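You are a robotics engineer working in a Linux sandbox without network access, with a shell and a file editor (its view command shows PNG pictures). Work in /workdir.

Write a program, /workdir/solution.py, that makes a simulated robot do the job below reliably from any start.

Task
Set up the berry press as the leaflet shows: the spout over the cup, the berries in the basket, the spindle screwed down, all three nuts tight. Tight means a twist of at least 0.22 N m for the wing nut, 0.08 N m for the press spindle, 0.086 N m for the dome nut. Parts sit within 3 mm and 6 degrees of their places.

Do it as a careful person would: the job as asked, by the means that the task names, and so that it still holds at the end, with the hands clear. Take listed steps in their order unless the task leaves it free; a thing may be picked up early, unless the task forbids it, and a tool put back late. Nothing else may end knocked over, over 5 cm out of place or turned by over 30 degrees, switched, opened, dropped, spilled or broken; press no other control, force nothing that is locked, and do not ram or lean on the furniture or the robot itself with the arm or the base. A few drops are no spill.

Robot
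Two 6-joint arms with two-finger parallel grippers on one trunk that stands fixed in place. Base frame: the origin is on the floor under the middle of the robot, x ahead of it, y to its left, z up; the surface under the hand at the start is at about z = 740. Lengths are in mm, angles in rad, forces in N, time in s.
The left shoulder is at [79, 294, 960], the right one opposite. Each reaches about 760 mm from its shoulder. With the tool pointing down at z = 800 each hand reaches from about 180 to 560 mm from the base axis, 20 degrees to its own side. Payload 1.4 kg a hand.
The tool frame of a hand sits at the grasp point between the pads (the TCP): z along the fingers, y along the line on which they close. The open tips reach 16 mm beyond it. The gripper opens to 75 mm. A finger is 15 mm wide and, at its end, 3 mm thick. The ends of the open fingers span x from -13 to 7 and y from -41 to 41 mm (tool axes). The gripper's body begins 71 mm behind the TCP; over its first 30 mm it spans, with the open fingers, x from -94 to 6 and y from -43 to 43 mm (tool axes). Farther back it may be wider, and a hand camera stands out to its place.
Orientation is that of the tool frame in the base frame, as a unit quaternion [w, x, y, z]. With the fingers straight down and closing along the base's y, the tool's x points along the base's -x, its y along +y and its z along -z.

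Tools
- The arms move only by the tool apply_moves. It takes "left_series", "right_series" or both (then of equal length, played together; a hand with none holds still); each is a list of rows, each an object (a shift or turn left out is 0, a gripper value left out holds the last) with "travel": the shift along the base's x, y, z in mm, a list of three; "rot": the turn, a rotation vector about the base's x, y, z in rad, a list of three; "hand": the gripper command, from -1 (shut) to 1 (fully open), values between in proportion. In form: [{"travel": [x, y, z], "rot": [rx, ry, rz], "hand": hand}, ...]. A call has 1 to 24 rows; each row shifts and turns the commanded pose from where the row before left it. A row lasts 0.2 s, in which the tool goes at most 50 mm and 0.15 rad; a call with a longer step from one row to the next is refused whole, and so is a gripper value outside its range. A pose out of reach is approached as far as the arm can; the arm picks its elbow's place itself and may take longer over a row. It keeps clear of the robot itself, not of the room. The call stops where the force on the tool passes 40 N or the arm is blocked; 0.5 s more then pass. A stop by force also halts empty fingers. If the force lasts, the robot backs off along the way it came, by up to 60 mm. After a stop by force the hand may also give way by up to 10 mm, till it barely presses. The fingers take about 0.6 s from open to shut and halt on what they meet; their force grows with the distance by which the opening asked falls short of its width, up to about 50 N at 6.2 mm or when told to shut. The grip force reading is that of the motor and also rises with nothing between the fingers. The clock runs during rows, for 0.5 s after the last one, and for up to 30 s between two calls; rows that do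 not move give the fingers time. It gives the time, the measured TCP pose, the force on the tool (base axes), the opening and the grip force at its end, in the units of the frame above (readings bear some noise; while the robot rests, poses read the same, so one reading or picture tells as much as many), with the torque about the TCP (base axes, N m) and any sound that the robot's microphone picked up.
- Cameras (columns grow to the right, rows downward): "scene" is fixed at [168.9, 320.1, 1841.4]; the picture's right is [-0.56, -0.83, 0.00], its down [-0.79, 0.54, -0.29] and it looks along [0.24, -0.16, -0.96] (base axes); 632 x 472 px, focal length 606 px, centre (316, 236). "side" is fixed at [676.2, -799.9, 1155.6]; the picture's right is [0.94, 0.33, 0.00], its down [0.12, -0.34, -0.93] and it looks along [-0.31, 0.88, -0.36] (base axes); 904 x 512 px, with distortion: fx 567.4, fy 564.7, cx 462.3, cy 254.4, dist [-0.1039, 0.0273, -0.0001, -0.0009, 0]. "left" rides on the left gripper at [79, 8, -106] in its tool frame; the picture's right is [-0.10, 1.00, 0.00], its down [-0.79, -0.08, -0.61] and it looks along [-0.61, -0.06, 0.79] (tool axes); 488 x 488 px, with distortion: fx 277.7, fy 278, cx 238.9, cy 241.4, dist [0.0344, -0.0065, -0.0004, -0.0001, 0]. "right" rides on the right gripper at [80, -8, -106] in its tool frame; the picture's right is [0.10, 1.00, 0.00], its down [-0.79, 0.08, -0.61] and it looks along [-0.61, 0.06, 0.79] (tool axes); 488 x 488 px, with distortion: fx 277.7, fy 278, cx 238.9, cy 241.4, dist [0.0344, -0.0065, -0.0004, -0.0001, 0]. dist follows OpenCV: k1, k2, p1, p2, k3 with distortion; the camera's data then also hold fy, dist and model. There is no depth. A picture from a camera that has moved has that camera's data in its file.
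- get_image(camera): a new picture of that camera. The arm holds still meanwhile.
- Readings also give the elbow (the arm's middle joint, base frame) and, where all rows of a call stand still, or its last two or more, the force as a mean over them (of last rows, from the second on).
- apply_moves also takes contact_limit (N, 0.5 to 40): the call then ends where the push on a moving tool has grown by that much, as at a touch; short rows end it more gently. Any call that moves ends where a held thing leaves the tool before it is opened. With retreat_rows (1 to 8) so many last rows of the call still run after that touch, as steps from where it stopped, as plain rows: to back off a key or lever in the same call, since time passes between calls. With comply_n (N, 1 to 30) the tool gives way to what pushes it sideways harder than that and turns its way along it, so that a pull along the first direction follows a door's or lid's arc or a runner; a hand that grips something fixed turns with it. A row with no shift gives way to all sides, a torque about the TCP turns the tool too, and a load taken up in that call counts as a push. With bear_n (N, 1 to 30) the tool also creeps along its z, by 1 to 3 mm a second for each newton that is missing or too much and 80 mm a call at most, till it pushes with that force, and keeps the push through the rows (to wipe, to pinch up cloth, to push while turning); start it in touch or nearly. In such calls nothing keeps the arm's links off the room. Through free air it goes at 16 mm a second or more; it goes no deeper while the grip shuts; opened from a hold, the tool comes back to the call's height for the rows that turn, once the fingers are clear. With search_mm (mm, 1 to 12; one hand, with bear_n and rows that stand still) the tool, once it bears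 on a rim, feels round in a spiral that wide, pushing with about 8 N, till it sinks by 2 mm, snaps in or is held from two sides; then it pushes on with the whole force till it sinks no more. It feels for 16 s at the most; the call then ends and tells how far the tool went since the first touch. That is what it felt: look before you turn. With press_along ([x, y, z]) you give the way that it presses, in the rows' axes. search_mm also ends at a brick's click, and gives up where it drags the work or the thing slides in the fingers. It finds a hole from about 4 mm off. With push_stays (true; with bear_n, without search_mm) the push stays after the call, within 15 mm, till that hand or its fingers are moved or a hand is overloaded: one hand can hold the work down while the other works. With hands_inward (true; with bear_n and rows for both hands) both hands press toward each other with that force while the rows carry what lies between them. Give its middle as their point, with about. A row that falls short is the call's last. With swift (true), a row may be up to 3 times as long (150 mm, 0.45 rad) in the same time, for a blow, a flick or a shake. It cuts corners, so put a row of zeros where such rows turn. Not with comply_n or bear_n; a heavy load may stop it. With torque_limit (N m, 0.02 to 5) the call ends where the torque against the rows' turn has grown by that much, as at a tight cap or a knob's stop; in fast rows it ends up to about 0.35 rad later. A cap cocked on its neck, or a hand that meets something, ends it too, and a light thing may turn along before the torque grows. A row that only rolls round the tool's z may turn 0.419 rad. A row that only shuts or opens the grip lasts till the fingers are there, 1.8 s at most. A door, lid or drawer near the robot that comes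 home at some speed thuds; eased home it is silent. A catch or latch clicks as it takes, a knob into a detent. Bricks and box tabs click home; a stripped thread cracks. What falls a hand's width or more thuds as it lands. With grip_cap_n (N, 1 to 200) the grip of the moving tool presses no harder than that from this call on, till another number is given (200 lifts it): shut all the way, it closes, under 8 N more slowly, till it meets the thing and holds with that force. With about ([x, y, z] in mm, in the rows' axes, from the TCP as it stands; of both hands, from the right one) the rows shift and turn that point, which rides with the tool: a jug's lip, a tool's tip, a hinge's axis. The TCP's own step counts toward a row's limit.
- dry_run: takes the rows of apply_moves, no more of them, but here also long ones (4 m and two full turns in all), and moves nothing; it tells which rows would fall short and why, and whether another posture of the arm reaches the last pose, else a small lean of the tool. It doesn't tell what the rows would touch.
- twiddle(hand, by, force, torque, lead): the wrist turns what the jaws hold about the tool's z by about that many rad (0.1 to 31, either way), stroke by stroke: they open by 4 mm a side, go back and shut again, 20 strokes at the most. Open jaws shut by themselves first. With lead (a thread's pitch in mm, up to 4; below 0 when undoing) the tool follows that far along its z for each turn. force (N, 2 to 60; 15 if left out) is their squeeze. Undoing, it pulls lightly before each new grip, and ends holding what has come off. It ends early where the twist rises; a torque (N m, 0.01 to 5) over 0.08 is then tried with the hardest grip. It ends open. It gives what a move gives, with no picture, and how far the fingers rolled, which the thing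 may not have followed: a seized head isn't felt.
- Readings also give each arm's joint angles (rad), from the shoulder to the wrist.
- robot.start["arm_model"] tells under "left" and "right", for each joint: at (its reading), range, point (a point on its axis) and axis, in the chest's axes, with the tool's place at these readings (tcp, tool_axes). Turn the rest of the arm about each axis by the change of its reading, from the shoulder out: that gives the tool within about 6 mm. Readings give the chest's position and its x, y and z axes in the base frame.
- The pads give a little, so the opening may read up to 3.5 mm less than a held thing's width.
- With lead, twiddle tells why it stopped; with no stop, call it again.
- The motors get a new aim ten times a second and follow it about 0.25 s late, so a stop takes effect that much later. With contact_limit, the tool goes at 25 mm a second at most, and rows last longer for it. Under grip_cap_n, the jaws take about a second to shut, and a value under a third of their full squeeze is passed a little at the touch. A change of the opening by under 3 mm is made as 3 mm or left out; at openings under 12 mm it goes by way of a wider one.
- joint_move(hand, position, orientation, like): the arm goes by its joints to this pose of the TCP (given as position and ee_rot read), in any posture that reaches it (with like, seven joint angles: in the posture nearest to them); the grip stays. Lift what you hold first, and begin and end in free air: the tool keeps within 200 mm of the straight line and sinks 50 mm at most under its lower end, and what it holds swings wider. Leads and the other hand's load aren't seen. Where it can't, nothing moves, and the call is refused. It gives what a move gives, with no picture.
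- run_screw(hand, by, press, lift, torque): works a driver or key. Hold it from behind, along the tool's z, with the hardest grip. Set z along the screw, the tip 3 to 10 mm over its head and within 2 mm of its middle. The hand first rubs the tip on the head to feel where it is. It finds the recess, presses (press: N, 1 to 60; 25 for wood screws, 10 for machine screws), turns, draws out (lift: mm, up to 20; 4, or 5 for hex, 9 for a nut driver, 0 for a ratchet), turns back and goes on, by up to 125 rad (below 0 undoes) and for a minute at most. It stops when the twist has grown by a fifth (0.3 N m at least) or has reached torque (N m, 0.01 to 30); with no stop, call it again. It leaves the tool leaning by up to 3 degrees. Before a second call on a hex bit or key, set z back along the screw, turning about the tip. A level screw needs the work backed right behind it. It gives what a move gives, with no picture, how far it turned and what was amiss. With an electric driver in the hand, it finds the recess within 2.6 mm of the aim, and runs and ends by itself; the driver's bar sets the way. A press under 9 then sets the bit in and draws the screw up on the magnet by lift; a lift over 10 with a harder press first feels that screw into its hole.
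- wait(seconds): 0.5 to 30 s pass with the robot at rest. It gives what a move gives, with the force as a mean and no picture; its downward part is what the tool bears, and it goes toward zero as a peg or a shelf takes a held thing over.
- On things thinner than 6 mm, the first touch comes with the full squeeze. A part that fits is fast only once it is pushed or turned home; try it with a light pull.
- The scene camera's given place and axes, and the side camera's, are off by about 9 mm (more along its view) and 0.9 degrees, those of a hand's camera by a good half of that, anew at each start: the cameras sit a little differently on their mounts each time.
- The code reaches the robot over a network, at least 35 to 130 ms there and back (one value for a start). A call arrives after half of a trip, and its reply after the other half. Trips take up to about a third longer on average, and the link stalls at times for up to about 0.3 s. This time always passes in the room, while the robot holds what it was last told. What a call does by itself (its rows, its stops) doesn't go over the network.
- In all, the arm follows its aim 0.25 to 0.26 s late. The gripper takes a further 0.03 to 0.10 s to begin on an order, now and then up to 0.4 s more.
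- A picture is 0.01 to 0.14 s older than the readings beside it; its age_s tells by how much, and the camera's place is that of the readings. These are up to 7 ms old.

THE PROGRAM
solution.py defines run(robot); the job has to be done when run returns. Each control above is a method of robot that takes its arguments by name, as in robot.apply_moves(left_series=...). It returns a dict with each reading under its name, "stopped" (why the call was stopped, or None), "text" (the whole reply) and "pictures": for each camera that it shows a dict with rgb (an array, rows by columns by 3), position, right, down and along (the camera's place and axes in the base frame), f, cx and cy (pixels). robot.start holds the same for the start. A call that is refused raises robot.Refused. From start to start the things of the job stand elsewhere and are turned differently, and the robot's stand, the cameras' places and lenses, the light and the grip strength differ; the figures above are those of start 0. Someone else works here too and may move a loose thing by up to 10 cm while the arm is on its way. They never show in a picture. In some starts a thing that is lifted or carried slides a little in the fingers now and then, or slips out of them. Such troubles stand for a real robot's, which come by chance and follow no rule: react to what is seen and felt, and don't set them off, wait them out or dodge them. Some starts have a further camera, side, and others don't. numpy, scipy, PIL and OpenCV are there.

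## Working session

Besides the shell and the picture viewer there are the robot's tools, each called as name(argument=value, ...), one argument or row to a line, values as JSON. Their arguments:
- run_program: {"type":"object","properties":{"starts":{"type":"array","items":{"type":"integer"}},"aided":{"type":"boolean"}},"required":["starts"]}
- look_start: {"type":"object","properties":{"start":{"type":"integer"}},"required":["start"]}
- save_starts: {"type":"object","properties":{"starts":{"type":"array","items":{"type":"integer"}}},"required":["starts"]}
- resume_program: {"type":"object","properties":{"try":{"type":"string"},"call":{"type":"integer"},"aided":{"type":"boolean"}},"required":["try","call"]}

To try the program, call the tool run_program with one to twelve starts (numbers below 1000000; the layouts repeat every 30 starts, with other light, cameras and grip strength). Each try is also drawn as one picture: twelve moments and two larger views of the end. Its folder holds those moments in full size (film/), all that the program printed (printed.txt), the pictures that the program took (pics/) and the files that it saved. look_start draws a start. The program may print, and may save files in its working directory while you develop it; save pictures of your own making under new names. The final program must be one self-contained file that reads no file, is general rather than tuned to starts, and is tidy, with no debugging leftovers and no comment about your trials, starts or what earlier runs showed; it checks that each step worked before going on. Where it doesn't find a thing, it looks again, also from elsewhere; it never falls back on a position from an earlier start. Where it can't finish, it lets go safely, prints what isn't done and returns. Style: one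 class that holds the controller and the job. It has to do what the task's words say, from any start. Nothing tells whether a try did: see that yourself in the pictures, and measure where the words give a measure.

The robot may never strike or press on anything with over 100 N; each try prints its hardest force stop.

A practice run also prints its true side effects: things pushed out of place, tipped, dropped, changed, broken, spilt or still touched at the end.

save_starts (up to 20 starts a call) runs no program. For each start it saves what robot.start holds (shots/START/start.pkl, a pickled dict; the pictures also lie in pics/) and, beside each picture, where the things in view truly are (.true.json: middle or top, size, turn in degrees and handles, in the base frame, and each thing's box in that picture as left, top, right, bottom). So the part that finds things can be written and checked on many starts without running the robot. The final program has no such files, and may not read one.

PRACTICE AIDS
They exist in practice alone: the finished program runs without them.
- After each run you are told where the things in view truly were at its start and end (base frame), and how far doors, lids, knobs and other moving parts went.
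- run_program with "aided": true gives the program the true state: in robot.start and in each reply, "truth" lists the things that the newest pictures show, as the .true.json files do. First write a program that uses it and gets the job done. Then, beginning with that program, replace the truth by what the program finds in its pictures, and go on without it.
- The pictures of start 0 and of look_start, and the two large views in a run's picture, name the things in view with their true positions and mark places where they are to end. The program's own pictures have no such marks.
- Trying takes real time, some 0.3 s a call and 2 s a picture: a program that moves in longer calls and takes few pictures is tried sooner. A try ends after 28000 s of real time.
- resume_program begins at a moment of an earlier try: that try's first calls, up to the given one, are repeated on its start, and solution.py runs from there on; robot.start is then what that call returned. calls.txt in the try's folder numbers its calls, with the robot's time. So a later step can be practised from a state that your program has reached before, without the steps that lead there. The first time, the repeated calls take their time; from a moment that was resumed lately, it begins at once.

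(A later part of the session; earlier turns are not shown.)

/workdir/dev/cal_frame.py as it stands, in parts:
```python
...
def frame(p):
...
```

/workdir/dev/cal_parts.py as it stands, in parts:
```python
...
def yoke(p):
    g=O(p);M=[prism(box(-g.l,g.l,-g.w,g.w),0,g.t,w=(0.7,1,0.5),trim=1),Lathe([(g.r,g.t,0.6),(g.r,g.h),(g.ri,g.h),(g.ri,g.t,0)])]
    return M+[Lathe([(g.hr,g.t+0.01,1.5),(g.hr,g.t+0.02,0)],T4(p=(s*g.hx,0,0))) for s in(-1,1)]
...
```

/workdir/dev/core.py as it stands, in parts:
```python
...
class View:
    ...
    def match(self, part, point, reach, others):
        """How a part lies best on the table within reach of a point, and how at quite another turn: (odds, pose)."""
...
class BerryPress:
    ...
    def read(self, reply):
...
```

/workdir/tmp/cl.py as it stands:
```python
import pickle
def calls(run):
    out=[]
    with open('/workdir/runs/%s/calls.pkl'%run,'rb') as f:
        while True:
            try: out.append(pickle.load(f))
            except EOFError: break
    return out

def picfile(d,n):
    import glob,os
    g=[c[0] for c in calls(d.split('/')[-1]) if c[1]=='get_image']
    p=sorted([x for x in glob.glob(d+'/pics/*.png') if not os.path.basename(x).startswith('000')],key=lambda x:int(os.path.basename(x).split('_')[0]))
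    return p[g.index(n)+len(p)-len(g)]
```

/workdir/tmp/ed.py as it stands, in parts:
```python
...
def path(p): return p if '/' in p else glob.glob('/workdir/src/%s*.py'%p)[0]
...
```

run_program(
  starts=[203,204,205,206,207,208,209,210,211,212,213,214],
)

```text
start 203: the program ran to its end; ended at 1324 s after 646 calls; force stops 0; side effects: none; picture: runs/076_start203/film.png
truly, at the start (base frame, mm): berry press frame middle [489.0, 130.0, 830.0], turned 179.0 degrees; enamel juice cup middle [385.0, 462.0, 757.0], turned 32.0 degrees; spouted juice pan middle [562.0, 337.0, 750.0], turned 72.0 degrees; grooved drain disc middle [378.0, 307.0, 745.0], turned -81.0 degrees; perforated press basket middle [501.0, 543.0, 774.0], turned 21.0 degrees; muslin berry parcel middle [428.0, 388.0, 761.0], turned -99.0 degrees; pressing plate middle [376.0, -106.0, 756.0], turned 57.0 degrees; press yoke middle [608.0, -239.0, 750.0], turned 4.0 degrees; cross handle middle [431.0, -315.0, 745.0], turned -162.0 degrees; wing nut middle [621.0, -357.0, 750.0], turned 15.0 degrees; wing nut middle [522.0, -306.0, 750.0], turned 34.0 degrees; press spindle middle [649.0, -10.0, 751.0], turned -14.0 degrees; dome nut middle [376.0, -10.0, 750.0], turned 13.0 degrees; spindle holder middle [545.0, -110.0, 753.0], turned -90.0 degrees
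truly, at the end (base frame, mm): berry press frame middle [423.0, 226.0, 830.0], turned 130.0 degrees; enamel juice cup middle [470.0, 262.0, 769.0], turned -143.0 degrees; spouted juice pan middle [409.0, 213.0, 802.0], turned 128.0 degrees; grooved drain disc middle [397.0, 204.0, 801.0], turned 154.0 degrees; perforated press basket middle [397.0, 204.0, 830.0], turned -44.0 degrees; muslin berry parcel middle [398.0, 206.0, 827.0], turned 165.0 degrees; pressing plate middle [397.0, 205.0, 864.0], turned 40.0 degrees; press yoke middle [398.0, 204.0, 902.0], turned 129.0 degrees; cross handle middle [398.0, 204.0, 943.0], turned -54.0 degrees; wing nut middle [448.0, 142.0, 918.0], turned 50.0 degrees; wing nut middle [346.0, 266.0, 918.0], turned 65.0 degrees; press spindle middle [398.0, 204.0, 918.0], turned -93.0 degrees; dome nut middle [398.0, 204.0, 958.0], turned -17.0 degrees
The press is set up.

start 204: the program ran to its end; ended at 1514 s after 764 calls; force stops 0; side effects: none; picture: runs/076_start204/film.png
truly, at the start (base frame, mm): berry press frame middle [559.0, 107.0, 830.0], turned -177.0 degrees; enamel juice cup middle [458.0, 274.0, 757.0], turned -135.0 degrees; spouted juice pan middle [600.0, 317.0, 750.0], turned -149.0 degrees; grooved drain disc middle [381.0, 319.0, 745.0], turned 87.0 degrees; perforated press basket middle [618.0, 569.0, 774.0], turned -107.0 degrees; muslin berry parcel middle [411.0, 452.0, 761.0], turned -96.0 degrees; pressing plate middle [351.0, 35.0, 756.0], turned 177.0 degrees; press yoke middle [685.0, -326.0, 750.0], turned 115.0 degrees; cross handle middle [424.0, -173.0, 745.0], turned 163.0 degrees; wing nut middle [357.0, 153.0, 750.0], turned -31.0 degrees; wing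 nut middle [386.0, -277.0, 750.0], turned 170.0 degrees; press spindle middle [417.0, -49.0, 751.0], turned 92.0 degrees; dome nut middle [427.0, -341.0, 750.0], turned -55.0 degrees; spindle holder middle [545.0, -110.0, 753.0], turned -90.0 degrees
truly, at the end (base frame, mm): berry press frame middle [457.0, 274.0, 830.0], turned 106.0 degrees; enamel juice cup middle [515.0, 289.0, 769.0], turned 63.0 degrees; spouted juice pan middle [440.0, 269.0, 802.0], turned 106.0 degrees; grooved drain disc middle [425.0, 264.0, 801.0], turned -31.0 degrees; perforated press basket middle [425.0, 263.0, 830.0], turned 72.0 degrees; pressing plate middle [425.0, 263.0, 864.0], turned 101.0 degrees; press yoke middle [424.0, 266.0, 902.0], turned 106.0 degrees; cross handle middle [424.0, 266.0, 943.0], turned -166.0 degrees; wing nut middle [403.0, 342.0, 918.0], turned -4.0 degrees; wing nut middle [447.0, 188.0, 918.0], turned -138.0 degrees; press spindle middle [424.0, 266.0, 918.0], turned -150.0 degrees; dome nut middle [424.0, 266.0, 958.0], turned -27.0 degrees
Trouble: the left arm was stopped: stopped in row 5 (left hand): the held thing left the tool; the commanded pose is now the measured one
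Trouble: the pan does not sit right
Trouble: the right arm was stopped: stopped in row 12 (right hand): the held thing left the tool; the commanded pose is now the measured one
The press is set up.

start 205: the program ran to its end; ended at 1333 s after 651 calls; force stops 0; side effects: none; picture: runs/076_start205/film.png
truly, at the start (base frame, mm): berry press frame middle [576.0, 84.0, 830.0], turned 155.0 degrees; enamel juice cup middle [273.0, 316.0, 757.0], turned -144.0 degrees; spouted juice pan middle [381.0, 469.0, 750.0], turned 15.0 degrees; grooved drain disc middle [262.0, 458.0, 745.0], turned -108.0 degrees; perforated press basket middle [461.0, 322.0, 774.0], turned -138.0 degrees; muslin berry parcel middle [430.0, 591.0, 761.0], turned -91.0 degrees; pressing plate middle [277.0, -230.0, 756.0], turned -20.0 degrees; press yoke middle [526.0, -187.0, 750.0], turned -9.0 degrees; cross handle middle [359.0, 160.0, 745.0], turned 131.0 degrees; wing nut middle [375.0, -83.0, 750.0], turned 127.0 degrees; wing nut middle [233.0, 229.0, 750.0], turned -100.0 degrees; press spindle middle [202.0, 124.0, 751.0], turned -172.0 degrees; dome nut middle [246.0, -8.0, 750.0], turned 12.0 degrees; spindle holder middle [395.0, 40.0, 753.0], turned -90.0 degrees
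truly, at the end (base frame, mm): berry press frame middle [437.0, 236.0, 830.0], turned 112.0 degrees; enamel juice cup middle [492.0, 257.0, 769.0], turned -49.0 degrees; spouted juice pan middle [420.0, 229.0, 802.0], turned 112.0 degrees; grooved drain disc middle [405.0, 223.0, 801.0], turned -159.0 degrees; perforated press basket middle [404.0, 222.0, 830.0], turned -117.0 degrees; muslin berry parcel middle [405.0, 224.0, 827.0], turned -130.0 degrees; pressing plate middle [404.0, 222.0, 864.0], turned 62.0 degrees; press yoke middle [406.0, 223.0, 902.0], turned -67.0 degrees; cross handle middle [406.0, 222.0, 943.0], turned 111.0 degrees; wing nut middle [436.0, 149.0, 918.0], turned 151.0 degrees; wing nut middle [376.0, 297.0, 918.0], turned 170.0 degrees; press spindle middle [406.0, 223.0, 918.0], turned 176.0 degrees; dome nut middle [406.0, 223.0, 958.0], turned 5.0 degrees
The press is set up.

start 206: the program ran to its end; ended at 1231 s after 625 calls; force stops 0; side effects: none; picture: runs/076_start206/film.png
truly, at the start (base frame, mm): berry press frame middle [547.0, 159.0, 830.0], turned 91.0 degrees; enamel juice cup middle [302.0, 78.0, 757.0], turned -133.0 degrees; spouted juice pan middle [575.0, 572.0, 750.0], turned 168.0 degrees; grooved drain disc middle [381.0, 420.0, 745.0], turned -55.0 degrees; perforated press basket middle [489.0, 354.0, 774.0], turned 162.0 degrees; muslin berry parcel middle [444.0, 553.0, 761.0], turned -102.0 degrees; pressing plate middle [319.0, -79.0, 756.0], turned -100.0 degrees; press yoke middle [373.0, 70.0, 750.0], turned 89.0 degrees; cross handle middle [591.0, -126.0, 745.0], turned 7.0 degrees; wing nut middle [306.0, -147.0, 750.0], turned -111.0 degrees; wing nut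 middle [415.0, -123.0, 750.0], turned 33.0 degrees; press spindle middle [653.0, -216.0, 751.0], turned -43.0 degrees; dome nut middle [306.0, -16.0, 750.0], turned -19.0 degrees; spindle holder middle [495.0, -60.0, 753.0], turned -90.0 degrees
truly, at the end (base frame, mm): berry press frame middle [495.0, 287.0, 830.0], turned 104.0 degrees; enamel juice cup middle [553.0, 300.0, 769.0], turned -73.0 degrees; spouted juice pan middle [478.0, 282.0, 802.0], turned 104.0 degrees; grooved drain disc middle [463.0, 277.0, 801.0], turned -74.0 degrees; perforated press basket middle [463.0, 277.0, 830.0], turned 176.0 degrees; muslin berry parcel middle [464.0, 276.0, 827.0], turned -134.0 degrees; pressing plate middle [463.0, 277.0, 864.0], turned -11.0 degrees; press yoke middle [461.0, 279.0, 902.0], turned 104.0 degrees; cross handle middle [461.0, 279.0, 943.0], turned 12.0 degrees; wing nut middle [443.0, 356.0, 918.0], turned 8.0 degrees; wing nut middle [481.0, 201.0, 918.0], turned 38.0 degrees; press spindle middle [461.0, 279.0, 918.0], turned -180.0 degrees; dome nut middle [461.0, 279.0, 958.0], turned -33.0 degrees
The press is set up.

start 207: the program ran to its end; ended at 1296 s after 633 calls; force stops 0; side effects: none; picture: runs/076_start207/film.png
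truly, at the start (base frame, mm): berry press frame middle [388.0, 57.0, 830.0], turned -2.0 degrees; enamel juice cup middle [490.0, 563.0, 757.0], turned 15.0 degrees; spouted juice pan middle [454.0, 273.0, 750.0], turned -130.0 degrees; grooved drain disc middle [327.0, 515.0, 745.0], turned -152.0 degrees; perforated press basket middle [442.0, 409.0, 774.0], turned 70.0 degrees; muslin berry parcel middle [303.0, 332.0, 761.0], turned -108.0 degrees; pressing plate middle [404.0, -325.0, 756.0], turned -12.0 degrees; press yoke middle [612.0, -40.0, 750.0], turned 69.0 degrees; cross handle middle [314.0, -204.0, 745.0], turned 103.0 degrees; wing nut middle [232.0, 85.0, 750.0], turned 80.0 degrees; wing nut middle [223.0, 9.0, 750.0], turned 113.0 degrees; press spindle middle [274.0, -304.0, 751.0], turned -138.0 degrees; dome nut middle [498.0, -92.0, 750.0], turned -29.0 degrees; spindle holder middle [395.0, -110.0, 753.0], turned -90.0 degrees; leaflet middle [663.0, 314.0, 873.0], turned -90.0 degrees
truly, at the end (base frame, mm): berry press frame middle [387.0, 76.0, 830.0], turned 8.0 degrees; enamel juice cup middle [394.0, 18.0, 769.0], turned -81.0 degrees; spouted juice pan middle [385.0, 94.0, 802.0], turned 9.0 degrees; grooved drain disc middle [382.0, 109.0, 801.0], turned 96.0 degrees; perforated press basket middle [382.0, 109.0, 830.0], turned 80.0 degrees; muslin berry parcel middle [383.0, 109.0, 827.0], turned 171.0 degrees; pressing plate middle [381.0, 108.0, 864.0], turned 57.0 degrees; press yoke middle [383.0, 110.0, 902.0], turned 8.0 degrees; cross handle middle [383.0, 110.0, 943.0], turned -174.0 degrees; wing nut middle [303.0, 99.0, 918.0], turned 160.0 degrees; wing nut middle [462.0, 121.0, 918.0], turned 148.0 degrees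; press spindle middle [383.0, 110.0, 918.0], turned -98.0 degrees; dome nut middle [383.0, 110.0, 958.0], turned -85.0 degrees
Trouble: the left arm was stopped: stopped in row 5 (left hand): the held thing left the tool; the commanded pose is now the measured one
The press is set up.

start 208: the program ran to its end; ended at 1278 s after 640 calls; force stops 0; side effects: none; picture: runs/076_start208/film.png
truly, at the start (base frame, mm): berry press frame middle [407.0, 27.0, 830.0], turned -72.0 degrees; enamel juice cup middle [235.0, 81.0, 757.0], turned -130.0 degrees; spouted juice pan middle [423.0, 237.0, 750.0], turned -78.0 degrees; grooved drain disc middle [518.0, 463.0, 745.0], turned -115.0 degrees; perforated press basket middle [274.0, 387.0, 774.0], turned 15.0 degrees; muslin berry parcel middle [380.0, 394.0, 761.0], turned -55.0 degrees; pressing plate middle [361.0, -286.0, 756.0], turned 172.0 degrees; press yoke middle [583.0, -175.0, 750.0], turned 164.0 degrees; cross handle middle [609.0, -298.0, 745.0], turned 126.0 degrees; wing nut middle [616.0, -15.0, 750.0], turned 49.0 degrees; wing nut middle [471.0, -394.0, 750.0], turned -13.0 degrees; press spindle middle [354.0, -389.0, 751.0], turned -103.0 degrees; dome nut middle [287.0, -358.0, 750.0], turned 76.0 degrees; spindle holder middle [445.0, -160.0, 753.0], turned -90.0 degrees
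truly, at the end (base frame, mm): berry press frame middle [363.0, 17.0, 830.0], turned -99.0 degrees; enamel juice cup middle [303.0, 27.0, 769.0], turned 85.0 degrees; spouted juice pan middle [380.0, 14.0, 802.0], turned -98.0 degrees; grooved drain disc middle [396.0, 11.0, 801.0], turned -138.0 degrees; perforated press basket middle [395.0, 11.0, 830.0], turned -131.0 degrees; muslin berry parcel middle [396.0, 11.0, 827.0], turned -139.0 degrees; pressing plate middle [394.0, 12.0, 864.0], turned 149.0 degrees; press yoke middle [397.0, 13.0, 902.0], turned -99.0 degrees; cross handle middle [396.0, 13.0, 943.0], turned 171.0 degrees; wing nut middle [384.0, -67.0, 918.0], turned 31.0 degrees; wing nut middle [408.0, 91.0, 918.0], turned 47.0 degrees; press spindle middle [397.0, 13.0, 918.0], turned -147.0 degrees; dome nut middle [397.0, 13.0, 958.0], turned 0.0 degrees
The press is set up.

start 209: the program ran to its end; ended at 1382 s after 702 calls; force stops 0; side effects: none; picture: runs/076_start209/film.png
truly, at the start (base frame, mm): berry press frame middle [574.0, -6.0, 830.0], turned -99.0 degrees; enamel juice cup middle [591.0, 438.0, 757.0], turned 113.0 degrees; spouted juice pan middle [590.0, 205.0, 750.0], turned 14.0 degrees; grooved drain disc middle [442.0, 376.0, 745.0], turned 157.0 degrees; perforated press basket middle [688.0, 339.0, 774.0], turned 171.0 degrees; muslin berry parcel middle [535.0, 342.0, 761.0], turned -58.0 degrees; pressing plate middle [511.0, -431.0, 756.0], turned 132.0 degrees; press yoke middle [680.0, -281.0, 750.0], turned 84.0 degrees; cross handle middle [411.0, -248.0, 745.0], turned -141.0 degrees; wing nut middle [406.0, -76.0, 750.0], turned 22.0 degrees; wing nut middle [514.0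, -228.0, 750.0], turned -178.0 degrees; press spindle middle [727.0, 107.0, 751.0], turned 133.0 degrees; dome nut middle [522.0, -316.0, 750.0], turned -140.0 degrees; spindle holder middle [595.0, -210.0, 753.0], turned -90.0 degrees
truly, at the end (base frame, mm): berry press frame middle [419.0, 175.0, 830.0], turned -107.0 degrees; enamel juice cup middle [361.0, 193.0, 769.0], turned 87.0 degrees; spouted juice pan middle [435.0, 170.0, 802.0], turned -106.0 degrees; grooved drain disc middle [450.0, 165.0, 801.0], turned 129.0 degrees; perforated press basket middle [450.0, 165.0, 830.0], turned 157.0 degrees; muslin berry parcel middle [449.0, 167.0, 827.0], turned -74.0 degrees; pressing plate middle [450.0, 166.0, 864.0], turned -166.0 degrees; press yoke middle [451.0, 166.0, 902.0], turned 73.0 degrees; cross handle middle [451.0, 166.0, 943.0], turned -107.0 degrees; wing nut middle [474.0, 242.0, 918.0], turned -24.0 degrees; wing nut middle [428.0, 89.0, 918.0], turned -143.0 degrees; press spindle middle [451.0, 166.0, 918.0], turned -167.0 degrees; dome nut middle [451.0, 166.0, 958.0], turned -175.0 degrees
The press is set up.

start 210: the program ran to its end; ended at 1266 s after 613 calls; force stops 0; side effects: none; picture: runs/076_start210/film.png
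truly, at the start (base frame, mm): berry press frame middle [458.0, 110.0, 830.0], turned -70.0 degrees; enamel juice cup middle [257.0, 281.0, 757.0], turned 73.0 degrees; spouted juice pan middle [501.0, 332.0, 750.0], turned 98.0 degrees; grooved drain disc middle [366.0, 301.0, 745.0], turned -105.0 degrees; perforated press basket middle [539.0, 494.0, 774.0], turned 32.0 degrees; muslin berry parcel middle [426.0, 480.0, 761.0], turned -101.0 degrees; pressing plate middle [277.0, 123.0, 756.0], turned 58.0 degrees; press yoke middle [358.0, -275.0, 750.0], turned 174.0 degrees; cross handle middle [319.0, -159.0, 745.0], turned 169.0 degrees; wing nut middle [378.0, -60.0, 750.0], turned -11.0 degrees; wing nut middle [517.0, -146.0, 750.0], turned 66.0 degrees; press spindle middle [555.0, -243.0, 751.0], turned -57.0 degrees; dome nut middle [359.0, -394.0, 750.0], turned 3.0 degrees; spindle holder middle [445.0, -110.0, 753.0], turned -90.0 degrees; leaflet middle [729.0, 320.0, 873.0], turned -90.0 degrees
truly, at the end (base frame, mm): berry press frame middle [386.0, 203.0, 830.0], turned -45.0 degrees; enamel juice cup middle [346.0, 161.0, 769.0], turned -33.0 degrees; spouted juice pan middle [399.0, 215.0, 802.0], turned -46.0 degrees; grooved drain disc middle [411.0, 226.0, 801.0], turned -74.0 degrees; perforated press basket middle [412.0, 226.0, 830.0], turned -29.0 degrees; muslin berry parcel middle [413.0, 225.0, 827.0], turned -130.0 degrees; pressing plate middle [411.0, 226.0, 864.0], turned 134.0 degrees; press yoke middle [411.0, 227.0, 902.0], turned 135.0 degrees; cross handle middle [411.0, 227.0, 943.0], turned -136.0 degrees; wing nut middle [353.0, 284.0, 918.0], turned -3.0 degrees; wing nut middle [467.0, 171.0, 918.0], turned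 41.0 degrees; press spindle middle [411.0, 227.0, 918.0], turned -89.0 degrees; dome nut middle [411.0, 227.0, 958.0], turned -22.0 degrees
The press is set up.

start 211: the program ran to its end; ended at 1170 s after 577 calls; force stops 0; side effects: none; picture: runs/076_start211/film.png
truly, at the start (base frame, mm): berry press frame middle [388.0, 328.0, 830.0], turned -34.0 degrees; enamel juice cup middle [431.0, 530.0, 757.0], turned 21.0 degrees; spouted juice pan middle [210.0, 476.0, 750.0], turned -176.0 degrees; grooved drain disc middle [8.0, 528.0, 745.0], turned 61.0 degrees; perforated press basket middle [193.0, 705.0, 774.0], turned 21.0 degrees; muslin berry parcel middle [120.0, 571.0, 761.0], turned -9.0 degrees; pressing plate middle [346.0, 101.0, 756.0], turned -149.0 degrees; press yoke middle [684.0, 191.0, 750.0], turned -32.0 degrees; cross handle middle [599.0, 143.0, 745.0], turned -49.0 degrees; wing nut middle [787.0, 359.0, 750.0], turned 35.0 degrees; wing nut middle [477.0, 37.0, 750.0], turned -112.0 degrees; press spindle middle [630.0, 503.0, 751.0], turned 114.0 degrees; dome nut middle [616.0, -67.0, 750.0], turned -160.0 degrees; leaflet middle [430.0, 742.0, 873.0], turned -45.0 degrees
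truly, at the end (base frame, mm): berry press frame middle [388.0, 328.0, 830.0], turned -34.0 degrees; enamel juice cup middle [354.0, 278.0, 769.0], turned 29.0 degrees; spouted juice pan middle [397.0, 343.0, 802.0], turned -36.0 degrees; perforated press basket middle [405.0, 356.0, 830.0], turned -90.0 degrees; muslin berry parcel middle [404.0, 355.0, 827.0], turned -43.0 degrees; pressing plate middle [405.0, 356.0, 864.0], turned -114.0 degrees; press yoke middle [409.0, 356.0, 902.0], turned -34.0 degrees; cross handle middle [408.0, 356.0, 943.0], turned -35.0 degrees; wing nut middle [473.0, 311.0, 918.0], turned -10.0 degrees; wing nut middle [341.0, 401.0, 918.0], turned 21.0 degrees; press spindle middle [409.0, 356.0, 918.0], turned -169.0 degrees; dome nut middle [409.0, 356.0, 958.0], turned -164.0 degrees; leaflet middle [430.0, 742.0, 873.0], turned -45.0 degrees
The press is set up.

start 212: the program ran to its end; ended at 1217 s after 582 calls; force stops 0; side effects: none; picture: runs/076_start212/film.png
truly, at the start (base frame, mm): berry press frame middle [371.0, 111.0, 830.0], turned -101.0 degrees; enamel juice cup middle [205.0, 83.0, 757.0], turned -124.0 degrees; spouted juice pan middle [459.0, 321.0, 750.0], turned -63.0 degrees; grooved drain disc middle [383.0, 641.0, 745.0], turned -137.0 degrees; perforated press basket middle [435.0, 497.0, 774.0], turned 37.0 degrees; muslin berry parcel middle [291.0, 440.0, 761.0], turned -57.0 degrees; pressing plate middle [260.0, -339.0, 756.0], turned -51.0 degrees; press yoke middle [563.0, -130.0, 750.0], turned 172.0 degrees; cross handle middle [387.0, -325.0, 745.0], turned 87.0 degrees; wing nut middle [353.0, -132.0, 750.0], turned -68.0 degrees; wing nut middle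 [255.0, -107.0, 750.0], turned 120.0 degrees; press spindle middle [304.0, -206.0, 751.0], turned -58.0 degrees; dome nut middle [539.0, 5.0, 750.0], turned 69.0 degrees; spindle holder middle [395.0, -60.0, 753.0], turned -90.0 degrees; leaflet middle [675.0, 249.0, 873.0], turned -91.0 degrees
truly, at the end (base frame, mm): berry press frame middle [371.0, 111.0, 830.0], turned -101.0 degrees; enamel juice cup middle [314.0, 122.0, 769.0], turned 30.0 degrees; spouted juice pan middle [388.0, 107.0, 802.0], turned -99.0 degrees; grooved drain disc middle [403.0, 105.0, 801.0], turned 109.0 degrees; perforated press basket middle [403.0, 104.0, 830.0], turned -4.0 degrees; muslin berry parcel middle [404.0, 107.0, 827.0], turned -142.0 degrees; pressing plate middle [403.0, 104.0, 864.0], turned -77.0 degrees; press yoke middle [405.0, 105.0, 902.0], turned -101.0 degrees; cross handle middle [404.0, 104.0, 943.0], turned 78.0 degrees; wing nut middle [420.0, 183.0, 918.0], turned -31.0 degrees; wing nut middle [389.0, 26.0, 918.0], turned 42.0 degrees; press spindle middle [405.0, 105.0, 918.0], turned -129.0 degrees; dome nut middle [405.0, 105.0, 958.0], turned -14.0 degrees
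The press is set up.

start 213: the program ran to its end; ended at 1169 s after 584 calls; force stops 0; side effects: none; picture: runs/076_start213/film.png
truly, at the start (base frame, mm): berry press frame middle [349.0, 38.0, 830.0], turned -3.0 degrees; enamel juice cup middle [533.0, 85.0, 757.0], turned -149.0 degrees; spouted juice pan middle [486.0, 301.0, 750.0], turned -91.0 degrees; grooved drain disc middle [346.0, 197.0, 745.0], turned 151.0 degrees; perforated press basket middle [282.0, 436.0, 774.0], turned -135.0 degrees; muslin berry parcel middle [468.0, 419.0, 761.0], turned -73.0 degrees; pressing plate middle [450.0, -276.0, 756.0], turned 24.0 degrees; press yoke middle [547.0, -153.0, 750.0], turned 107.0 degrees; cross handle middle [637.0, 37.0, 745.0], turned 99.0 degrees; wing nut middle [590.0, -360.0, 750.0], turned 31.0 degrees; wing nut middle [252.0, -229.0, 750.0], turned -120.0 degrees; press spindle middle [680.0, -113.0, 751.0], turned 18.0 degrees; dome nut middle [378.0, -286.0, 750.0], turned 36.0 degrees; spindle holder middle [445.0, -110.0, 753.0], turned -90.0 degrees; leaflet middle [723.0, 338.0, 873.0], turned -89.0 degrees
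truly, at the end (base frame, mm): berry press frame middle [349.0, 38.0, 830.0], turned -3.0 degrees; enamel juice cup middle [344.0, -19.0, 769.0], turned 148.0 degrees; spouted juice pan middle [348.0, 56.0, 802.0], turned -4.0 degrees; perforated press basket middle [349.0, 71.0, 830.0], turned 177.0 degrees; muslin berry parcel middle [348.0, 72.0, 827.0], turned -121.0 degrees; pressing plate middle [348.0, 71.0, 864.0], turned 80.0 degrees; press yoke middle [351.0, 72.0, 902.0], turned 176.0 degrees; cross handle middle [351.0, 72.0, 943.0], turned 86.0 degrees; wing nut middle [271.0, 77.0, 918.0], turned 51.0 degrees; wing nut middle [430.0, 68.0, 918.0], turned -38.0 degrees; press spindle middle [351.0, 72.0, 918.0], turned -124.0 degrees; dome nut middle [351.0, 72.0, 958.0], turned -6.0 degrees
The press is set up.

start 214: the program ran to its end; ended at 1374 s after 679 calls; force stops 0; side effects: none; picture: runs/076_start214/film.png
truly, at the start (base frame, mm): berry press frame middle [505.0, 56.0, 830.0], turned -102.0 degrees; enamel juice cup middle [302.0, 175.0, 757.0], turned 83.0 degrees; spouted juice pan middle [490.0, 283.0, 750.0], turned -2.0 degrees; grooved drain disc middle [534.0, 488.0, 745.0], turned 160.0 degrees; perforated press basket middle [376.0, 268.0, 774.0], turned -31.0 degrees; muslin berry parcel middle [423.0, 437.0, 761.0], turned -68.0 degrees; pressing plate middle [324.0, 39.0, 756.0], turned 138.0 degrees; press yoke middle [701.0, -91.0, 750.0], turned 63.0 degrees; cross handle middle [424.0, -381.0, 745.0], turned 86.0 degrees; wing nut middle [321.0, -105.0, 750.0], turned 95.0 degrees; wing nut middle [331.0, -58.0, 750.0], turned 0.0 degrees; press spindle middle [486.0, -234.0, 751.0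], turned -112.0 degrees; dome nut middle [374.0, -145.0, 750.0], turned 107.0 degrees; spindle holder middle [495.0, -110.0, 753.0], turned -90.0 degrees
truly, at the end (base frame, mm): berry press frame middle [367.0, 230.0, 830.0], turned -48.0 degrees; enamel juice cup middle [325.0, 190.0, 769.0], turned 166.0 degrees; spouted juice pan middle [382.0, 241.0, 802.0], turned -46.0 degrees; grooved drain disc middle [393.0, 252.0, 801.0], turned 163.0 degrees; perforated press basket middle [394.0, 252.0, 830.0], turned 20.0 degrees; muslin berry parcel middle [391.0, 252.0, 827.0], turned -44.0 degrees; pressing plate middle [394.0, 251.0, 864.0], turned -153.0 degrees; press yoke middle [392.0, 253.0, 902.0], turned -47.0 degrees; cross handle middle [392.0, 253.0, 943.0], turned -138.0 degrees; wing nut middle [338.0, 312.0, 918.0], turned 173.0 degrees; wing nut middle [446.0, 194.0, 918.0], turned -23.0 degrees; press spindle middle [392.0, 253.0, 918.0], turned -112.0 degrees; dome nut middle [392.0, 253.0, 958.0], turned 98.0 degrees
Trouble: the wing 1 is not where it was
The press is set up.
```

```bash
cd /workdir; cmp solution.py tmp/solution_final_b.py && echo same_b
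cat > tmp/t120.py <<'EOF'
import numpy as np
N=(np.nan,np.nan)
# frame(x,y,yaw) cup pan(x,y,yaw) disc basket berries plate yoke(x,y,yaw) handle w1 w2 spindle dome
D={203:((423,226,130),(470,262),(409,213,128),(397,204),(397,204),(398,206),(397,205),(398,204,129),(398,204),(448,142),(346,266),(398,204)),
204:((457,274,106),(515,289),(440,269,106),(425,264),(425,263),N,(425,263),(424,266,106),(424,266),(403,342),(447,188),(424,266)),
205:((437,236,112),(492,257),(420,229,112),(405,223),(404,222),(405,224),(404,222),(406,223,-67),(406,222),(436,149),(376,297),(406,223)),
206:((495,287,104),(553,300),(478,282,104),(463,277),(463,277),(464,276),(463,277),(461,279,104),(461,279),(443,356),(481,201),(461,279)),
207:((387,76,8),(394,18),(385,94,9),(382,109),(382,109),(383,109),(381,108),(383,110,8),(383,110),(303,99),(462,121),(383,110)),
208:((363,17,-99),(303,27),(380,14,-98),(396,11),(395,11),(396,11),(394,12),(397,13,-99),(396,13),(384,-67),(408,91),(397,13)),
209:((419,175,-107),(361,193),(435,170,-106),(450,165),(450,165),(449,167),(450,166),(451,166,73),(451,166),(474,242),(428,89),(451,166)),
210:((386,203,-45),(346,161),(399,215,-46),(411,226),(412,226),(413,225),(411,226),(411,227,135),(411,227),(353,284),(467,171),(411,227)),
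211:((388,328,-34),(354,278),(397,343,-36),N,(405,356),(404,355),(405,356),(409,356,-34),(408,356),(473,311),(341,401),(409,356)),
212:((371,111,-101),(314,122),(388,107,-99),(403,105),(403,104),(404,107),(403,104),(405,105,-101),(404,104),(420,183),(389,26),(405,105)),
213:((349,38,-3),(344,-19),(348,56,-4),N,(349,71),(348,72),(348,71),(351,72,176),(351,72),(271,77),(430,68),(351,72)),
214:((367,230,-48),(325,190),(382,241,-46),(393,252),(394,252),(391,252),(394,251),(392,253,-47),(392,253),(338,312),(446,194),(392,253))}
R=lambda a:np.array([[np.cos(np.radians(a)),-np.sin(np.radians(a))],[np.sin(np.radians(a)),np.cos(np.radians(a))]])
n=np.linalg.norm
for s,(f,cup,pan,disc,bas,ber,pl,yo,ha,w1,w2,sp) in D.items():
    ax=np.array(f[:2])+R(f[2])@(0,34); pa=np.array(pan[:2])+R(pan[2])@(0,16)
    print(s,'vs frame: cup %.1f pan %.1f (%+d deg) disc %.1f basket %.1f plate %.1f berries %.1f yoke %.1f handle %.1f'%(n(cup-ax-R(f[2])@(0,-92.8)),n(pa-ax),pan[2]-f[2],n(disc-ax),n(bas-ax),n(pl-ax),n(ber-ax),n(yo[:2]-ax),n(ha-ax)),
      '| vs parent: disc %.1f basket %.1f plate %.1f berries %.1f'%(n(disc-pa),n(bas-pa),n(np.subtract(pl,bas)),n(np.subtract(ber,bas))), '| plate vs spindle %.1f'%n(np.subtract(pl,sp)))
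EOF
python3 tmp/t120.py
```

```text
same_b
203 vs frame: cup 2.7 pan 1.1 (-2 deg) disc 0.2 basket 0.2 plate 0.9 berries 2.1 yoke 1.1 handle 1.1 | vs parent: disc 1.0 basket 1.0 plate 1.0 berries 2.2 | plate vs spindle 1.4
204 vs frame: cup 1.9 pan 0.3 (+0 deg) disc 0.9 basket 1.8 plate 1.8 berries nan yoke 1.4 handle 1.4 | vs parent: disc 0.7 basket 1.6 plate 0.0 berries nan | plate vs spindle 3.2
205 vs frame: cup 1.1 pan 0.4 (+0 deg) disc 0.5 basket 1.9 plate 1.9 berries 0.9 yoke 0.6 handle 1.4 | vs parent: disc 0.2 basket 1.5 plate 0.0 berries 2.2 | plate vs spindle 2.2
206 vs frame: cup 1.5 pan 0.8 (+0 deg) disc 2.0 basket 2.0 plate 2.0 berries 3.4 yoke 1.0 handle 1.0 | vs parent: disc 1.2 basket 1.2 plate 0.0 berries 1.4 | plate vs spindle 2.8
207 vs frame: cup 1.2 pan 0.3 (+1 deg) disc 0.7 basket 0.7 plate 2.1 berries 1.0 yoke 0.8 handle 0.8 | vs parent: disc 0.9 basket 0.9 plate 1.4 berries 1.0 | plate vs spindle 2.8
208 vs frame: cup 2.1 pan 0.7 (+1 deg) disc 0.9 basket 1.7 plate 2.6 berries 0.9 yoke 1.4 handle 1.4 | vs parent: disc 0.8 basket 1.1 plate 1.4 berries 1.0 | plate vs spindle 3.2
209 vs frame: cup 1.9 pan 1.3 (+1 deg) disc 1.5 basket 1.5 plate 1.8 berries 3.2 yoke 1.1 handle 1.1 | vs parent: disc 0.7 basket 0.7 plate 1.0 berries 2.2 | plate vs spindle 1.0
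210 vs frame: cup 1.6 pan 1.0 (-1 deg) disc 1.4 basket 2.2 plate 1.4 berries 3.6 yoke 1.0 handle 1.0 | vs parent: disc 0.5 basket 1.5 plate 1.0 berries 1.4 | plate vs spindle 1.0
211 vs frame: cup 1.7 pan 0.7 (-2 deg) disc nan basket 2.0 plate 2.0 berries 3.2 yoke 2.0 handle 1.0 | vs parent: disc nan basket 1.4 plate 0.0 berries 1.4 | plate vs spindle 4.0
212 vs frame: cup 0.8 pan 0.6 (+2 deg) disc 1.5 basket 1.5 plate 1.5 berries 2.5 yoke 0.8 handle 0.6 | vs parent: disc 0.9 basket 0.9 plate 0.0 berries 3.2 | plate vs spindle 2.2
213 vs frame: cup 2.6 pan 1.7 (-1 deg) disc nan basket 2.0 plate 2.9 berries 2.8 yoke 0.2 handle 0.2 | vs parent: disc nan basket 1.0 plate 1.0 berries 1.4 | plate vs spindle 3.2
214 vs frame: cup 1.8 pan 1.4 (+2 deg) disc 1.0 basket 1.9 plate 2.5 berries 1.5 yoke 0.4 handle 0.4 | vs parent: disc 0.5 basket 0.5 plate 1.0 berries 3.0 | plate vs spindle 2.8
```

View /workdir/runs/076_start204/film.png

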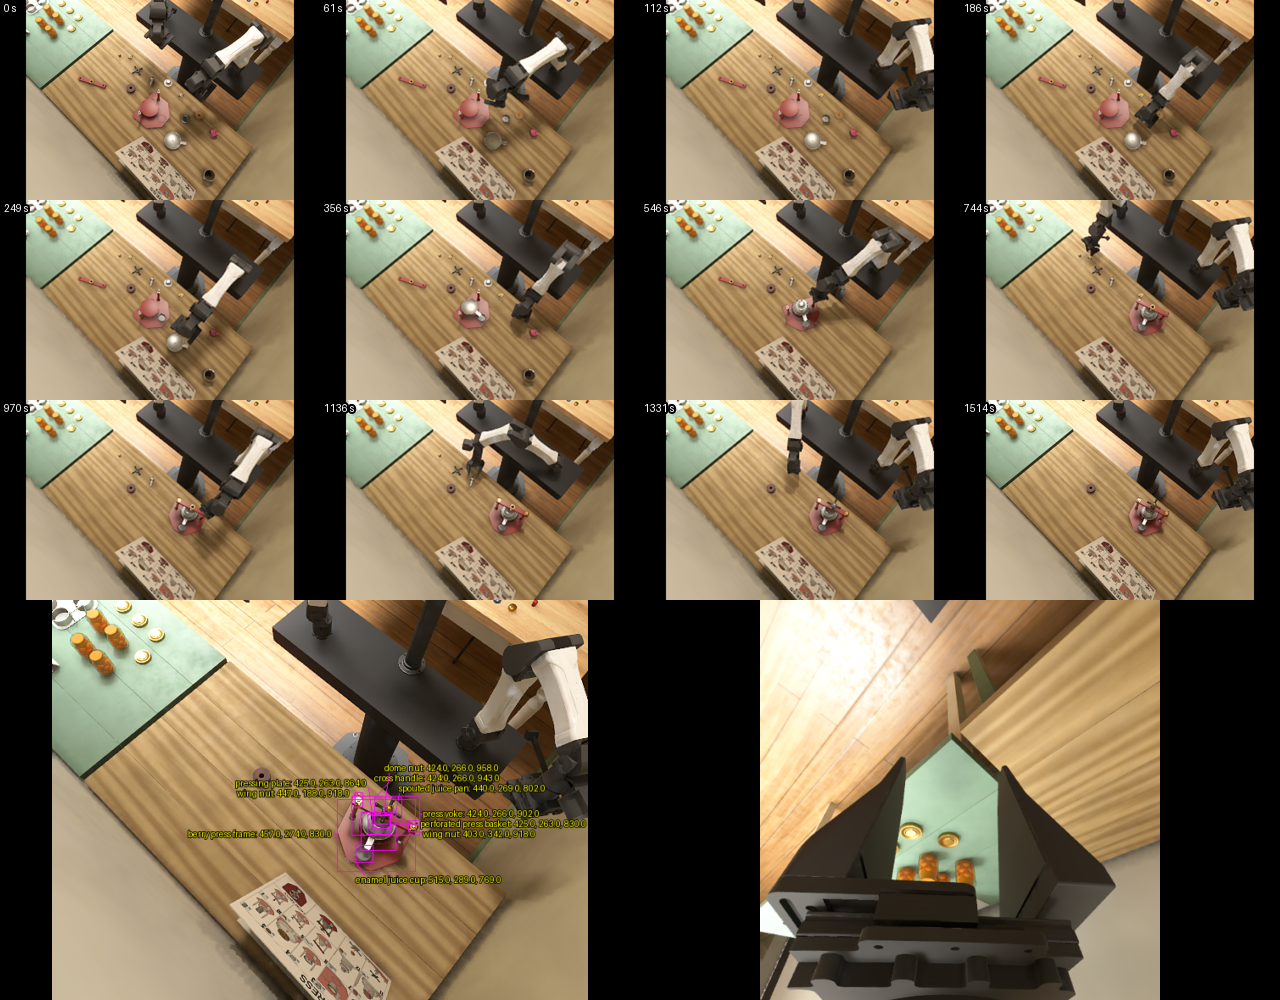

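```bash
cd /workdir && for r in runs/05*; do [ -f $r/out.txt ] && echo -n "$(basename $r):$(grep -c '   centre' $r/out.txt):$(grep -c 'ERR' $r/out.txt) "; done; echo; cat > tmp/t121.py <<'EOF'
import glob,re,numpy as np,os
np.set_printoptions(precision=1,suppress=True,linewidth=200)
for d in sorted(glob.glob('runs/05[47]*')):
    if not os.path.exists(d+'/out.txt'): continue
    L=[l for l in open(d+'/out.txt').read().split('\n') if re.match(r'   (centre|SEAT (pan|disc|basket|plate))',l)]
    print(d[5:],' | '.join(re.sub(r'\s+',' ',l.strip())[:30] if 'centre' in l else l.split()[1]+' '+str(np.array(re.findall(r'\[(.*?)\]',l)[0].split()[:2],float)) for l in L))
EOF
python3 tmp/t121.py
```

```text
050_start114:0:121 050_start115:0:9 050_start116:0:102 050_start117:0:73 050_start118:0:71 050_start119:0:75 050_start120:0:75 050_start121:0:71 050_start122:0:65 050_start123:0:66 050_start124:0:69 050_start125:0:197 051_start115:0:0 052_start126:0:88 052_start127:0:65 052_start128:0:100 052_start129:0:63 052_start130:0:166 052_start131:0:76 052_start132:0:77 052_start133:0:98 052_start134:0:79 052_start144:0:71 052_start145:0:69 052_start155:0:16 053_start155:2:14 054_start165:4:0 054_start166:4:0 054_start167:5:0 054_start168:4:0 054_start169:4:0 054_start170:5:0 054_start171:4:0 054_start172:4:0 054_start173:2:0 054_start176:4:0 054_start177:4:0 054_start178:4:0 055_start16:0:0 055_start19:0:0 055_start27:0:0 055_start3:0:0 056_start3:0:0 057_start179:4:0 057_start180:5:0 057_start181:5:0 057_start182:4:0 057_start183:4:0 057_start184:4:0 057_start185:4:0 057_start186:4:0 057_start187:4:0 057_start188:4:0 057_start189:5:0 057_start190:4:0 058_start185:0:0 
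054_start165 centre [ 0.27 -0.52] | pan [-0.1 -0.8] | centre [ 0.43 -0.27] | disc [0.3 0.9] | centre [ 0.55 -1.08] | basket [ 0.7 -0.3] | centre [ 1.23 -0.81] | plate [-0.6  0.4]
054_start166 centre [-0.15 -0.33] | pan [ 1.1 -0.3] | centre [1.22 0.54] | disc [-0.2  0.9] | centre [ 1.29 -0.22] | basket [0.2 0.5] | centre [1.56 0.19] | plate [-0.2 -0.2]
054_start167 centre [-0.04 0.53] | pan [ 0.3 -1. ] | pan [ 0.4 -1.1] | centre [0.29 0.25] | pan [-1.1  0.2] | centre [1.02 0.13] | disc [-0.1 -0.7] | centre [ 0.25 -0.46] | basket [-1.4  0.2] | centre [2.41 1.15] | plate [0.4 0.5]
054_start168 centre [-0.7 0.49] | pan [ 0.4 -0.7] | centre [0.94 0.7 ] | disc [ 0.6 -0.9] | centre [0.04 0.76] | basket [ 0.5 -0.3] | centre [1.54 0.26] | plate [ 0.6 -0.6]
054_start169 centre [-0.28 0.16] | pan [ 0.3 -0.5] | centre [-0.44 -0.22] | disc [ 1.4 -0.4] | centre [-1.04 -1.52] | basket [-1.5  0.4] | centre [-0.56 -1.13] | plate [-0.3 -0.8]
054_start170 centre [0.36 0.89] | pan [ 0.6 -0.9] | pan [ 0.4 -1.1] | centre [ 0.3 -0.09] | pan [-0.2 -1. ] | centre [0.85 0.39] | disc [0.4 0.9] | centre [ 0.08 -0.35] | basket [-1.5 -1.3] | centre [0.91 0.98] | plate [-0.1  0.3]
054_start171 centre [0.41 0.05] | pan [-0.9  0. ] | centre [0.88 0.33] | disc [ 1.7 -0.8] | centre [ 0.05 -0.68] | basket [-1.6  0.2] | centre [ 1.35 -1.58] | plate [ 0.7 -1. ]
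054_start172 centre [ 0.27 -0. ] | pan [-0.9  0.2] | centre [-0.36 -0. ] | disc [-1.1  1.2] | centre [0.61 1.42] | basket [-1.  -1.2] | centre [-0.41 -0.34] | plate [-0.5  0.3]
054_start173 centre [ 0.26 -0.38] | pan [ 1.  -0.3] | centre [ 1.09 -0.13] | disc [-0.3  1. ]
054_start176 centre [-0.3 -0.04] | pan [ 1.  -0.2] | centre [ 0.48 -0.43] | disc [ 0.  -0.6] | centre [ 0.17 -1.1 ] | basket [0.  1.5] | centre [ 1.7 -0.31] | plate [-1.1 -0.4]
054_start177 centre [-0.24 0.37] | pan [ 0.2 -0.8] | centre [1.1 0.32] | disc [-0.1 -1.1] | centre [1.83 0.18] | basket [-0.1  1.1] | centre [1.57 0.21] | plate [0.7 0.1]
054_start178 centre [0.64 0.3 ] | pan [ 0.1 -0.5] | centre [ 0.42 -0.47] | disc [0.4 0.3] | centre [ 0.67 -1.76] | basket [2.9 0.1] | centre [-0.02 0.86] | plate [0.2 0.7]
057_start179 centre [0.27 0.1 ] | pan [-0.  -0.8] | centre [0.45 0.01] | disc [0.2 0.6] | centre [ 1.42 -0.23] | basket [-0.3  1.1] | centre [ 1.46 -0.22] | plate [-0.5  0.1]
057_start180 centre [0.08 0.45] | pan [ 0.5 -0.5] | pan [ 0.5 -0.6] | centre [0.48 0.36] | pan [ 0.7 -1. ] | centre [0.2 0.67] | disc [0.3 0.5] | centre [1.22 0.71] | basket [-0.3 -0.6] | centre [1.02 0.28] | plate [0.3 0.9]
057_start181 centre [-1.39 0.25] | pan [0.5 0.9] | pan [-0.1  0.2] | centre [-0. 0.75] | pan [ 0.3 -0.6] | centre [0.52 0.87] | disc [-0.1  1.3] | centre [ 0.37 -0.34] | basket [-0.6  0.8] | centre [0.83 0.25] | plate [ 0.8 -0.1]
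057_start182 centre [0.59 0.25] | pan [ 0.6 -1.1] | centre [ 1.38 -0.23] | disc [0.6 1.4] | centre [-0.09 0.22] | basket [-0.7 -0.6] | centre [ 0.81 -0.35] | plate [-0.7  0.4]
057_start183 centre [0.01 0.44] | pan [-0.6 -0.5] | centre [1.2 0.55] | disc [ 0.8 -1.3] | centre [0.72 0.15] | basket [-0.7 -0.3] | centre [0.85 1.19] | plate [ 0.6 -0.1]
057_start184 centre [0.24 0.07] | pan [ 0.2 -0.4] | centre [0.49 0.63] | disc [-0.  1.] | centre [ 0.25 -0.12] | basket [-0.5 -0.9] | centre [ 2.14 -0.12] | plate [0.8 0.3]
057_start185 centre [-0.77 0.09] | pan [-0.1  0.2] | centre [-1.08 1.12] | disc [-0.8 -0.3] | centre [0.83 1.5 ] | basket [0.7 3.6] | centre [ 0.35 -0.94] | plate [ 0.2 -1. ]
057_start186 centre [0.14 0.86] | pan [-0.  -1.2] | centre [-0.08 -0.17] | disc [ 0.5 -0.2] | centre [1.66 0.38] | basket [0.9 0. ] | centre [1.8 0.49] | plate [ 0.9 -0.2]
057_start187 centre [-1.1 0.16] | pan [-0.9  0.4] | centre [0.83 0.38] | disc [-0.1 -0.4] | centre [ 1.28 -0.83] | basket [ 0.6 -0.2] | centre [ 1.23 -0.43] | plate [ 0.6 -1. ]
057_start188 centre [-0.35 0.71] | pan [-0.4 -0.3] | centre [0.77 0.93] | disc [ 0.7 -0.7] | centre [1.23 0.1 ] | basket [0.  0.1] | centre [0.42 0.39] | plate [0.3 0.2]
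057_start189 centre [-0.84 -0.13] | pan [-1.2 -0.2] | pan [-1.2  0. ] | centre [-0.16 -0.17] | pan [ 0.8 -0.2] | centre [ 0.94 -0.72] | disc [-0.8  1.3] | centre [ 0.79 -0.8 ] | basket [ 0.7 -0.3] | centre [1.01 1.03] | plate [ 0.1 -0.5]
057_start190 centre [-1.25 -1.28] | pan [-0.3 -0.9] | centre [0.07 0.54] | disc [ 0.4 -1.2] | centre [0.7 0.97] | basket [-1.2  1.7] | centre [0.73 2.17] | plate [-0.1 -1.1]
```

```bash
cd /workdir && cat > tmp/t122.py <<'EOF'
import glob,pickle,re,numpy as np,os
exec(open('/workdir/tmp/cl.py').read())
np.set_printoptions(precision=2,suppress=True,linewidth=200)
Rz=lambda a:np.array([[np.cos(np.radians(a)),-np.sin(np.radians(a))],[np.sin(np.radians(a)),np.cos(np.radians(a))]])
N={'pan':'spouted juice pan','disc':'grooved drain disc','basket':'perforated press basket','plate':'pressing plate','berries':'muslin berry parcel'}
out={}; err={}
for d in sorted(glob.glob('runs/04[89]*')+glob.glob('runs/05[02]*')):
    if not os.path.exists(d+'/out.txt') or not os.path.exists(d+'/calls.pkl'): continue
    txt=open(d+'/out.txt').read(); C=calls(d.split('/')[-1])
    ck={m.group(1):(int(m.group(2)),m.start()) for m in re.finditer(r'CHECKPOINT (.*?)_done call (\d+)',txt)}
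    if 'plate' not in ck: continue
    def tr(n):
        o={}
        for c in C:
            if c[0]<=n and c[3].get('truth'):
                for t in c[3]['truth']: o[t['name']]=t
        return o
    for step in ('pan','disc','basket','berries','plate','yoke','wing 2','spindle','dome'):
        if step not in ck: continue
        a=tr(ck[step][0]); f=a['berry press frame']; ax=np.array(f['centre'][:2])+Rz(f['yaw'])@(0,34)
        pl=[l for l in txt[:ck[step][1]].split('\n') if l.startswith('PLAN '+step)][-1]
        arm='left' if ' left ' in pl else 'right'; u=ax-(60,300 if arm=='left' else -300); u/=np.linalg.norm(u); M=np.array([u,[-u[1],u[0]]])
        for p in ('pan','disc','basket','plate'):
            t=a.get(N[p])
            if t is None: continue
            o=np.array(t['centre'][:2])+(Rz(t['yaw'])@(0,16) if p=='pan' else 0)-ax
            if np.linalg.norm(o)<7: out.setdefault((step,p),[]).append(M@o)
        if step in N:
            i0=txt.rfind('PLAN '+step,0,ck[step][1])
            for l in txt[i0:ck[step][1]].split('\n'):
                m=re.match(r'   see \d+ (\w+) share ([\d.]+).*ERR \[(.*?)\]',l)
                if m and float(m.group(2))>0.4:
                    e=np.array(m.group(3).split(),float)
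                    if np.abs(e).max()<5: err.setdefault((step,m.group(1)),[]).append(M@e[:2])
for k,v in out.items(): v=np.array(v); r=np.linalg.norm(v,axis=1); print(k,len(v),v.mean(0),v.std(0),'r %.2f >3: %d'%(r.mean(),(r>3).sum()))
for k,v in err.items(): v=np.array(v); print('ERR',k,len(v),v.mean(0),v.std(0))
EOF
python3 tmp/t122.py
```

```text
('pan', 'pan') 46 [-0.12 -0.21] [0.77 0.65] r 0.95 >3: 0
('disc', 'pan') 46 [-0.67 -0.16] [0.57 0.65] r 1.03 >3: 0
('disc', 'disc') 46 [-0.9  -0.18] [0.6  0.66] r 1.20 >3: 0
('basket', 'pan') 46 [-0.78 -0.11] [0.49 0.59] r 1.02 >3: 0
('basket', 'disc') 46 [-1.16 -0.21] [0.71 0.61] r 1.43 >3: 0
('basket', 'basket') 46 [-1.65 -0.24] [1.11 0.78] r 2.03 >3: 1
('berries', 'pan') 46 [-0.78 -0.15] [0.5 0.6] r 1.04 >3: 0
('berries', 'disc') 46 [-1.18 -0.11] [0.63 0.57] r 1.37 >3: 0
('berries', 'basket') 46 [-1.64 -0.27] [0.95 0.84] r 1.99 >3: 1
('plate', 'pan') 46 [-0.6   0.07] [0.63 0.69] r 1.01 >3: 0
('plate', 'disc') 46 [-1.15  0.11] [0.67 0.7 ] r 1.44 >3: 0
('plate', 'basket') 46 [-1.7  -0.07] [0.73 1.02] r 2.02 >3: 2
('plate', 'plate') 46 [-2.04 -0.24] [1.06 1.07] r 2.44 >3: 10
('yoke', 'pan') 33 [ 0.06 -0.23] [0.85 0.7 ] r 1.03 >3: 0
('yoke', 'disc') 33 [-0.06 -0.35] [1.25 0.9 ] r 1.47 >3: 0
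('yoke', 'basket') 33 [-0.2  -0.76] [1.56 1.17] r 1.94 >3: 3
('yoke', 'plate') 33 [-0.51 -0.68] [1.66 1.33] r 2.07 >3: 6
('wing 2', 'pan') 32 [ 0.1  -0.39] [0.84 0.61] r 1.02 >3: 0
('wing 2', 'disc') 32 [-0.02 -0.54] [1.12 0.8 ] r 1.40 >3: 0
('wing 2', 'basket') 32 [-0.12 -1.07] [1.33 1.06] r 1.86 >3: 2
('wing 2', 'plate') 32 [-0.36 -1.05] [1.47 1.28] r 2.03 >3: 6
('spindle', 'pan') 30 [-0.09 -0.24] [0.79 0.75] r 1.03 >3: 0
('spindle', 'disc') 30 [-0.26 -0.25] [1.01 1.01] r 1.40 >3: 0
('spindle', 'basket') 30 [-0.49 -0.59] [1.33 1.29] r 1.85 >3: 2
('spindle', 'plate') 30 [-0.7  -0.44] [1.56 1.41] r 2.06 >3: 6
('dome', 'pan') 29 [-0.1  -0.22] [0.8  0.69] r 0.98 >3: 0
('dome', 'disc') 29 [-0.15 -0.43] [1.09 0.95] r 1.45 >3: 0
('dome', 'basket') 29 [-0.31 -0.87] [1.3  1.28] r 1.90 >3: 2
('dome', 'plate') 29 [-0.79 -0.83] [1.35 1.5 ] r 2.11 >3: 7
ERR ('pan', 'pan') 308 [0.44 0.06] [0.79 0.85]
ERR ('disc', 'disc') 245 [ 1.07 -0.42] [1.09 0.82]
ERR ('basket', 'basket') 247 [ 0.74 -0.12] [0.76 0.76]
ERR ('berries', 'berries') 183 [ 2.03 -0.11] [1.26 0.48]
ERR ('plate', 'plate') 238 [1.13 0.05] [1.09 0.45]
```

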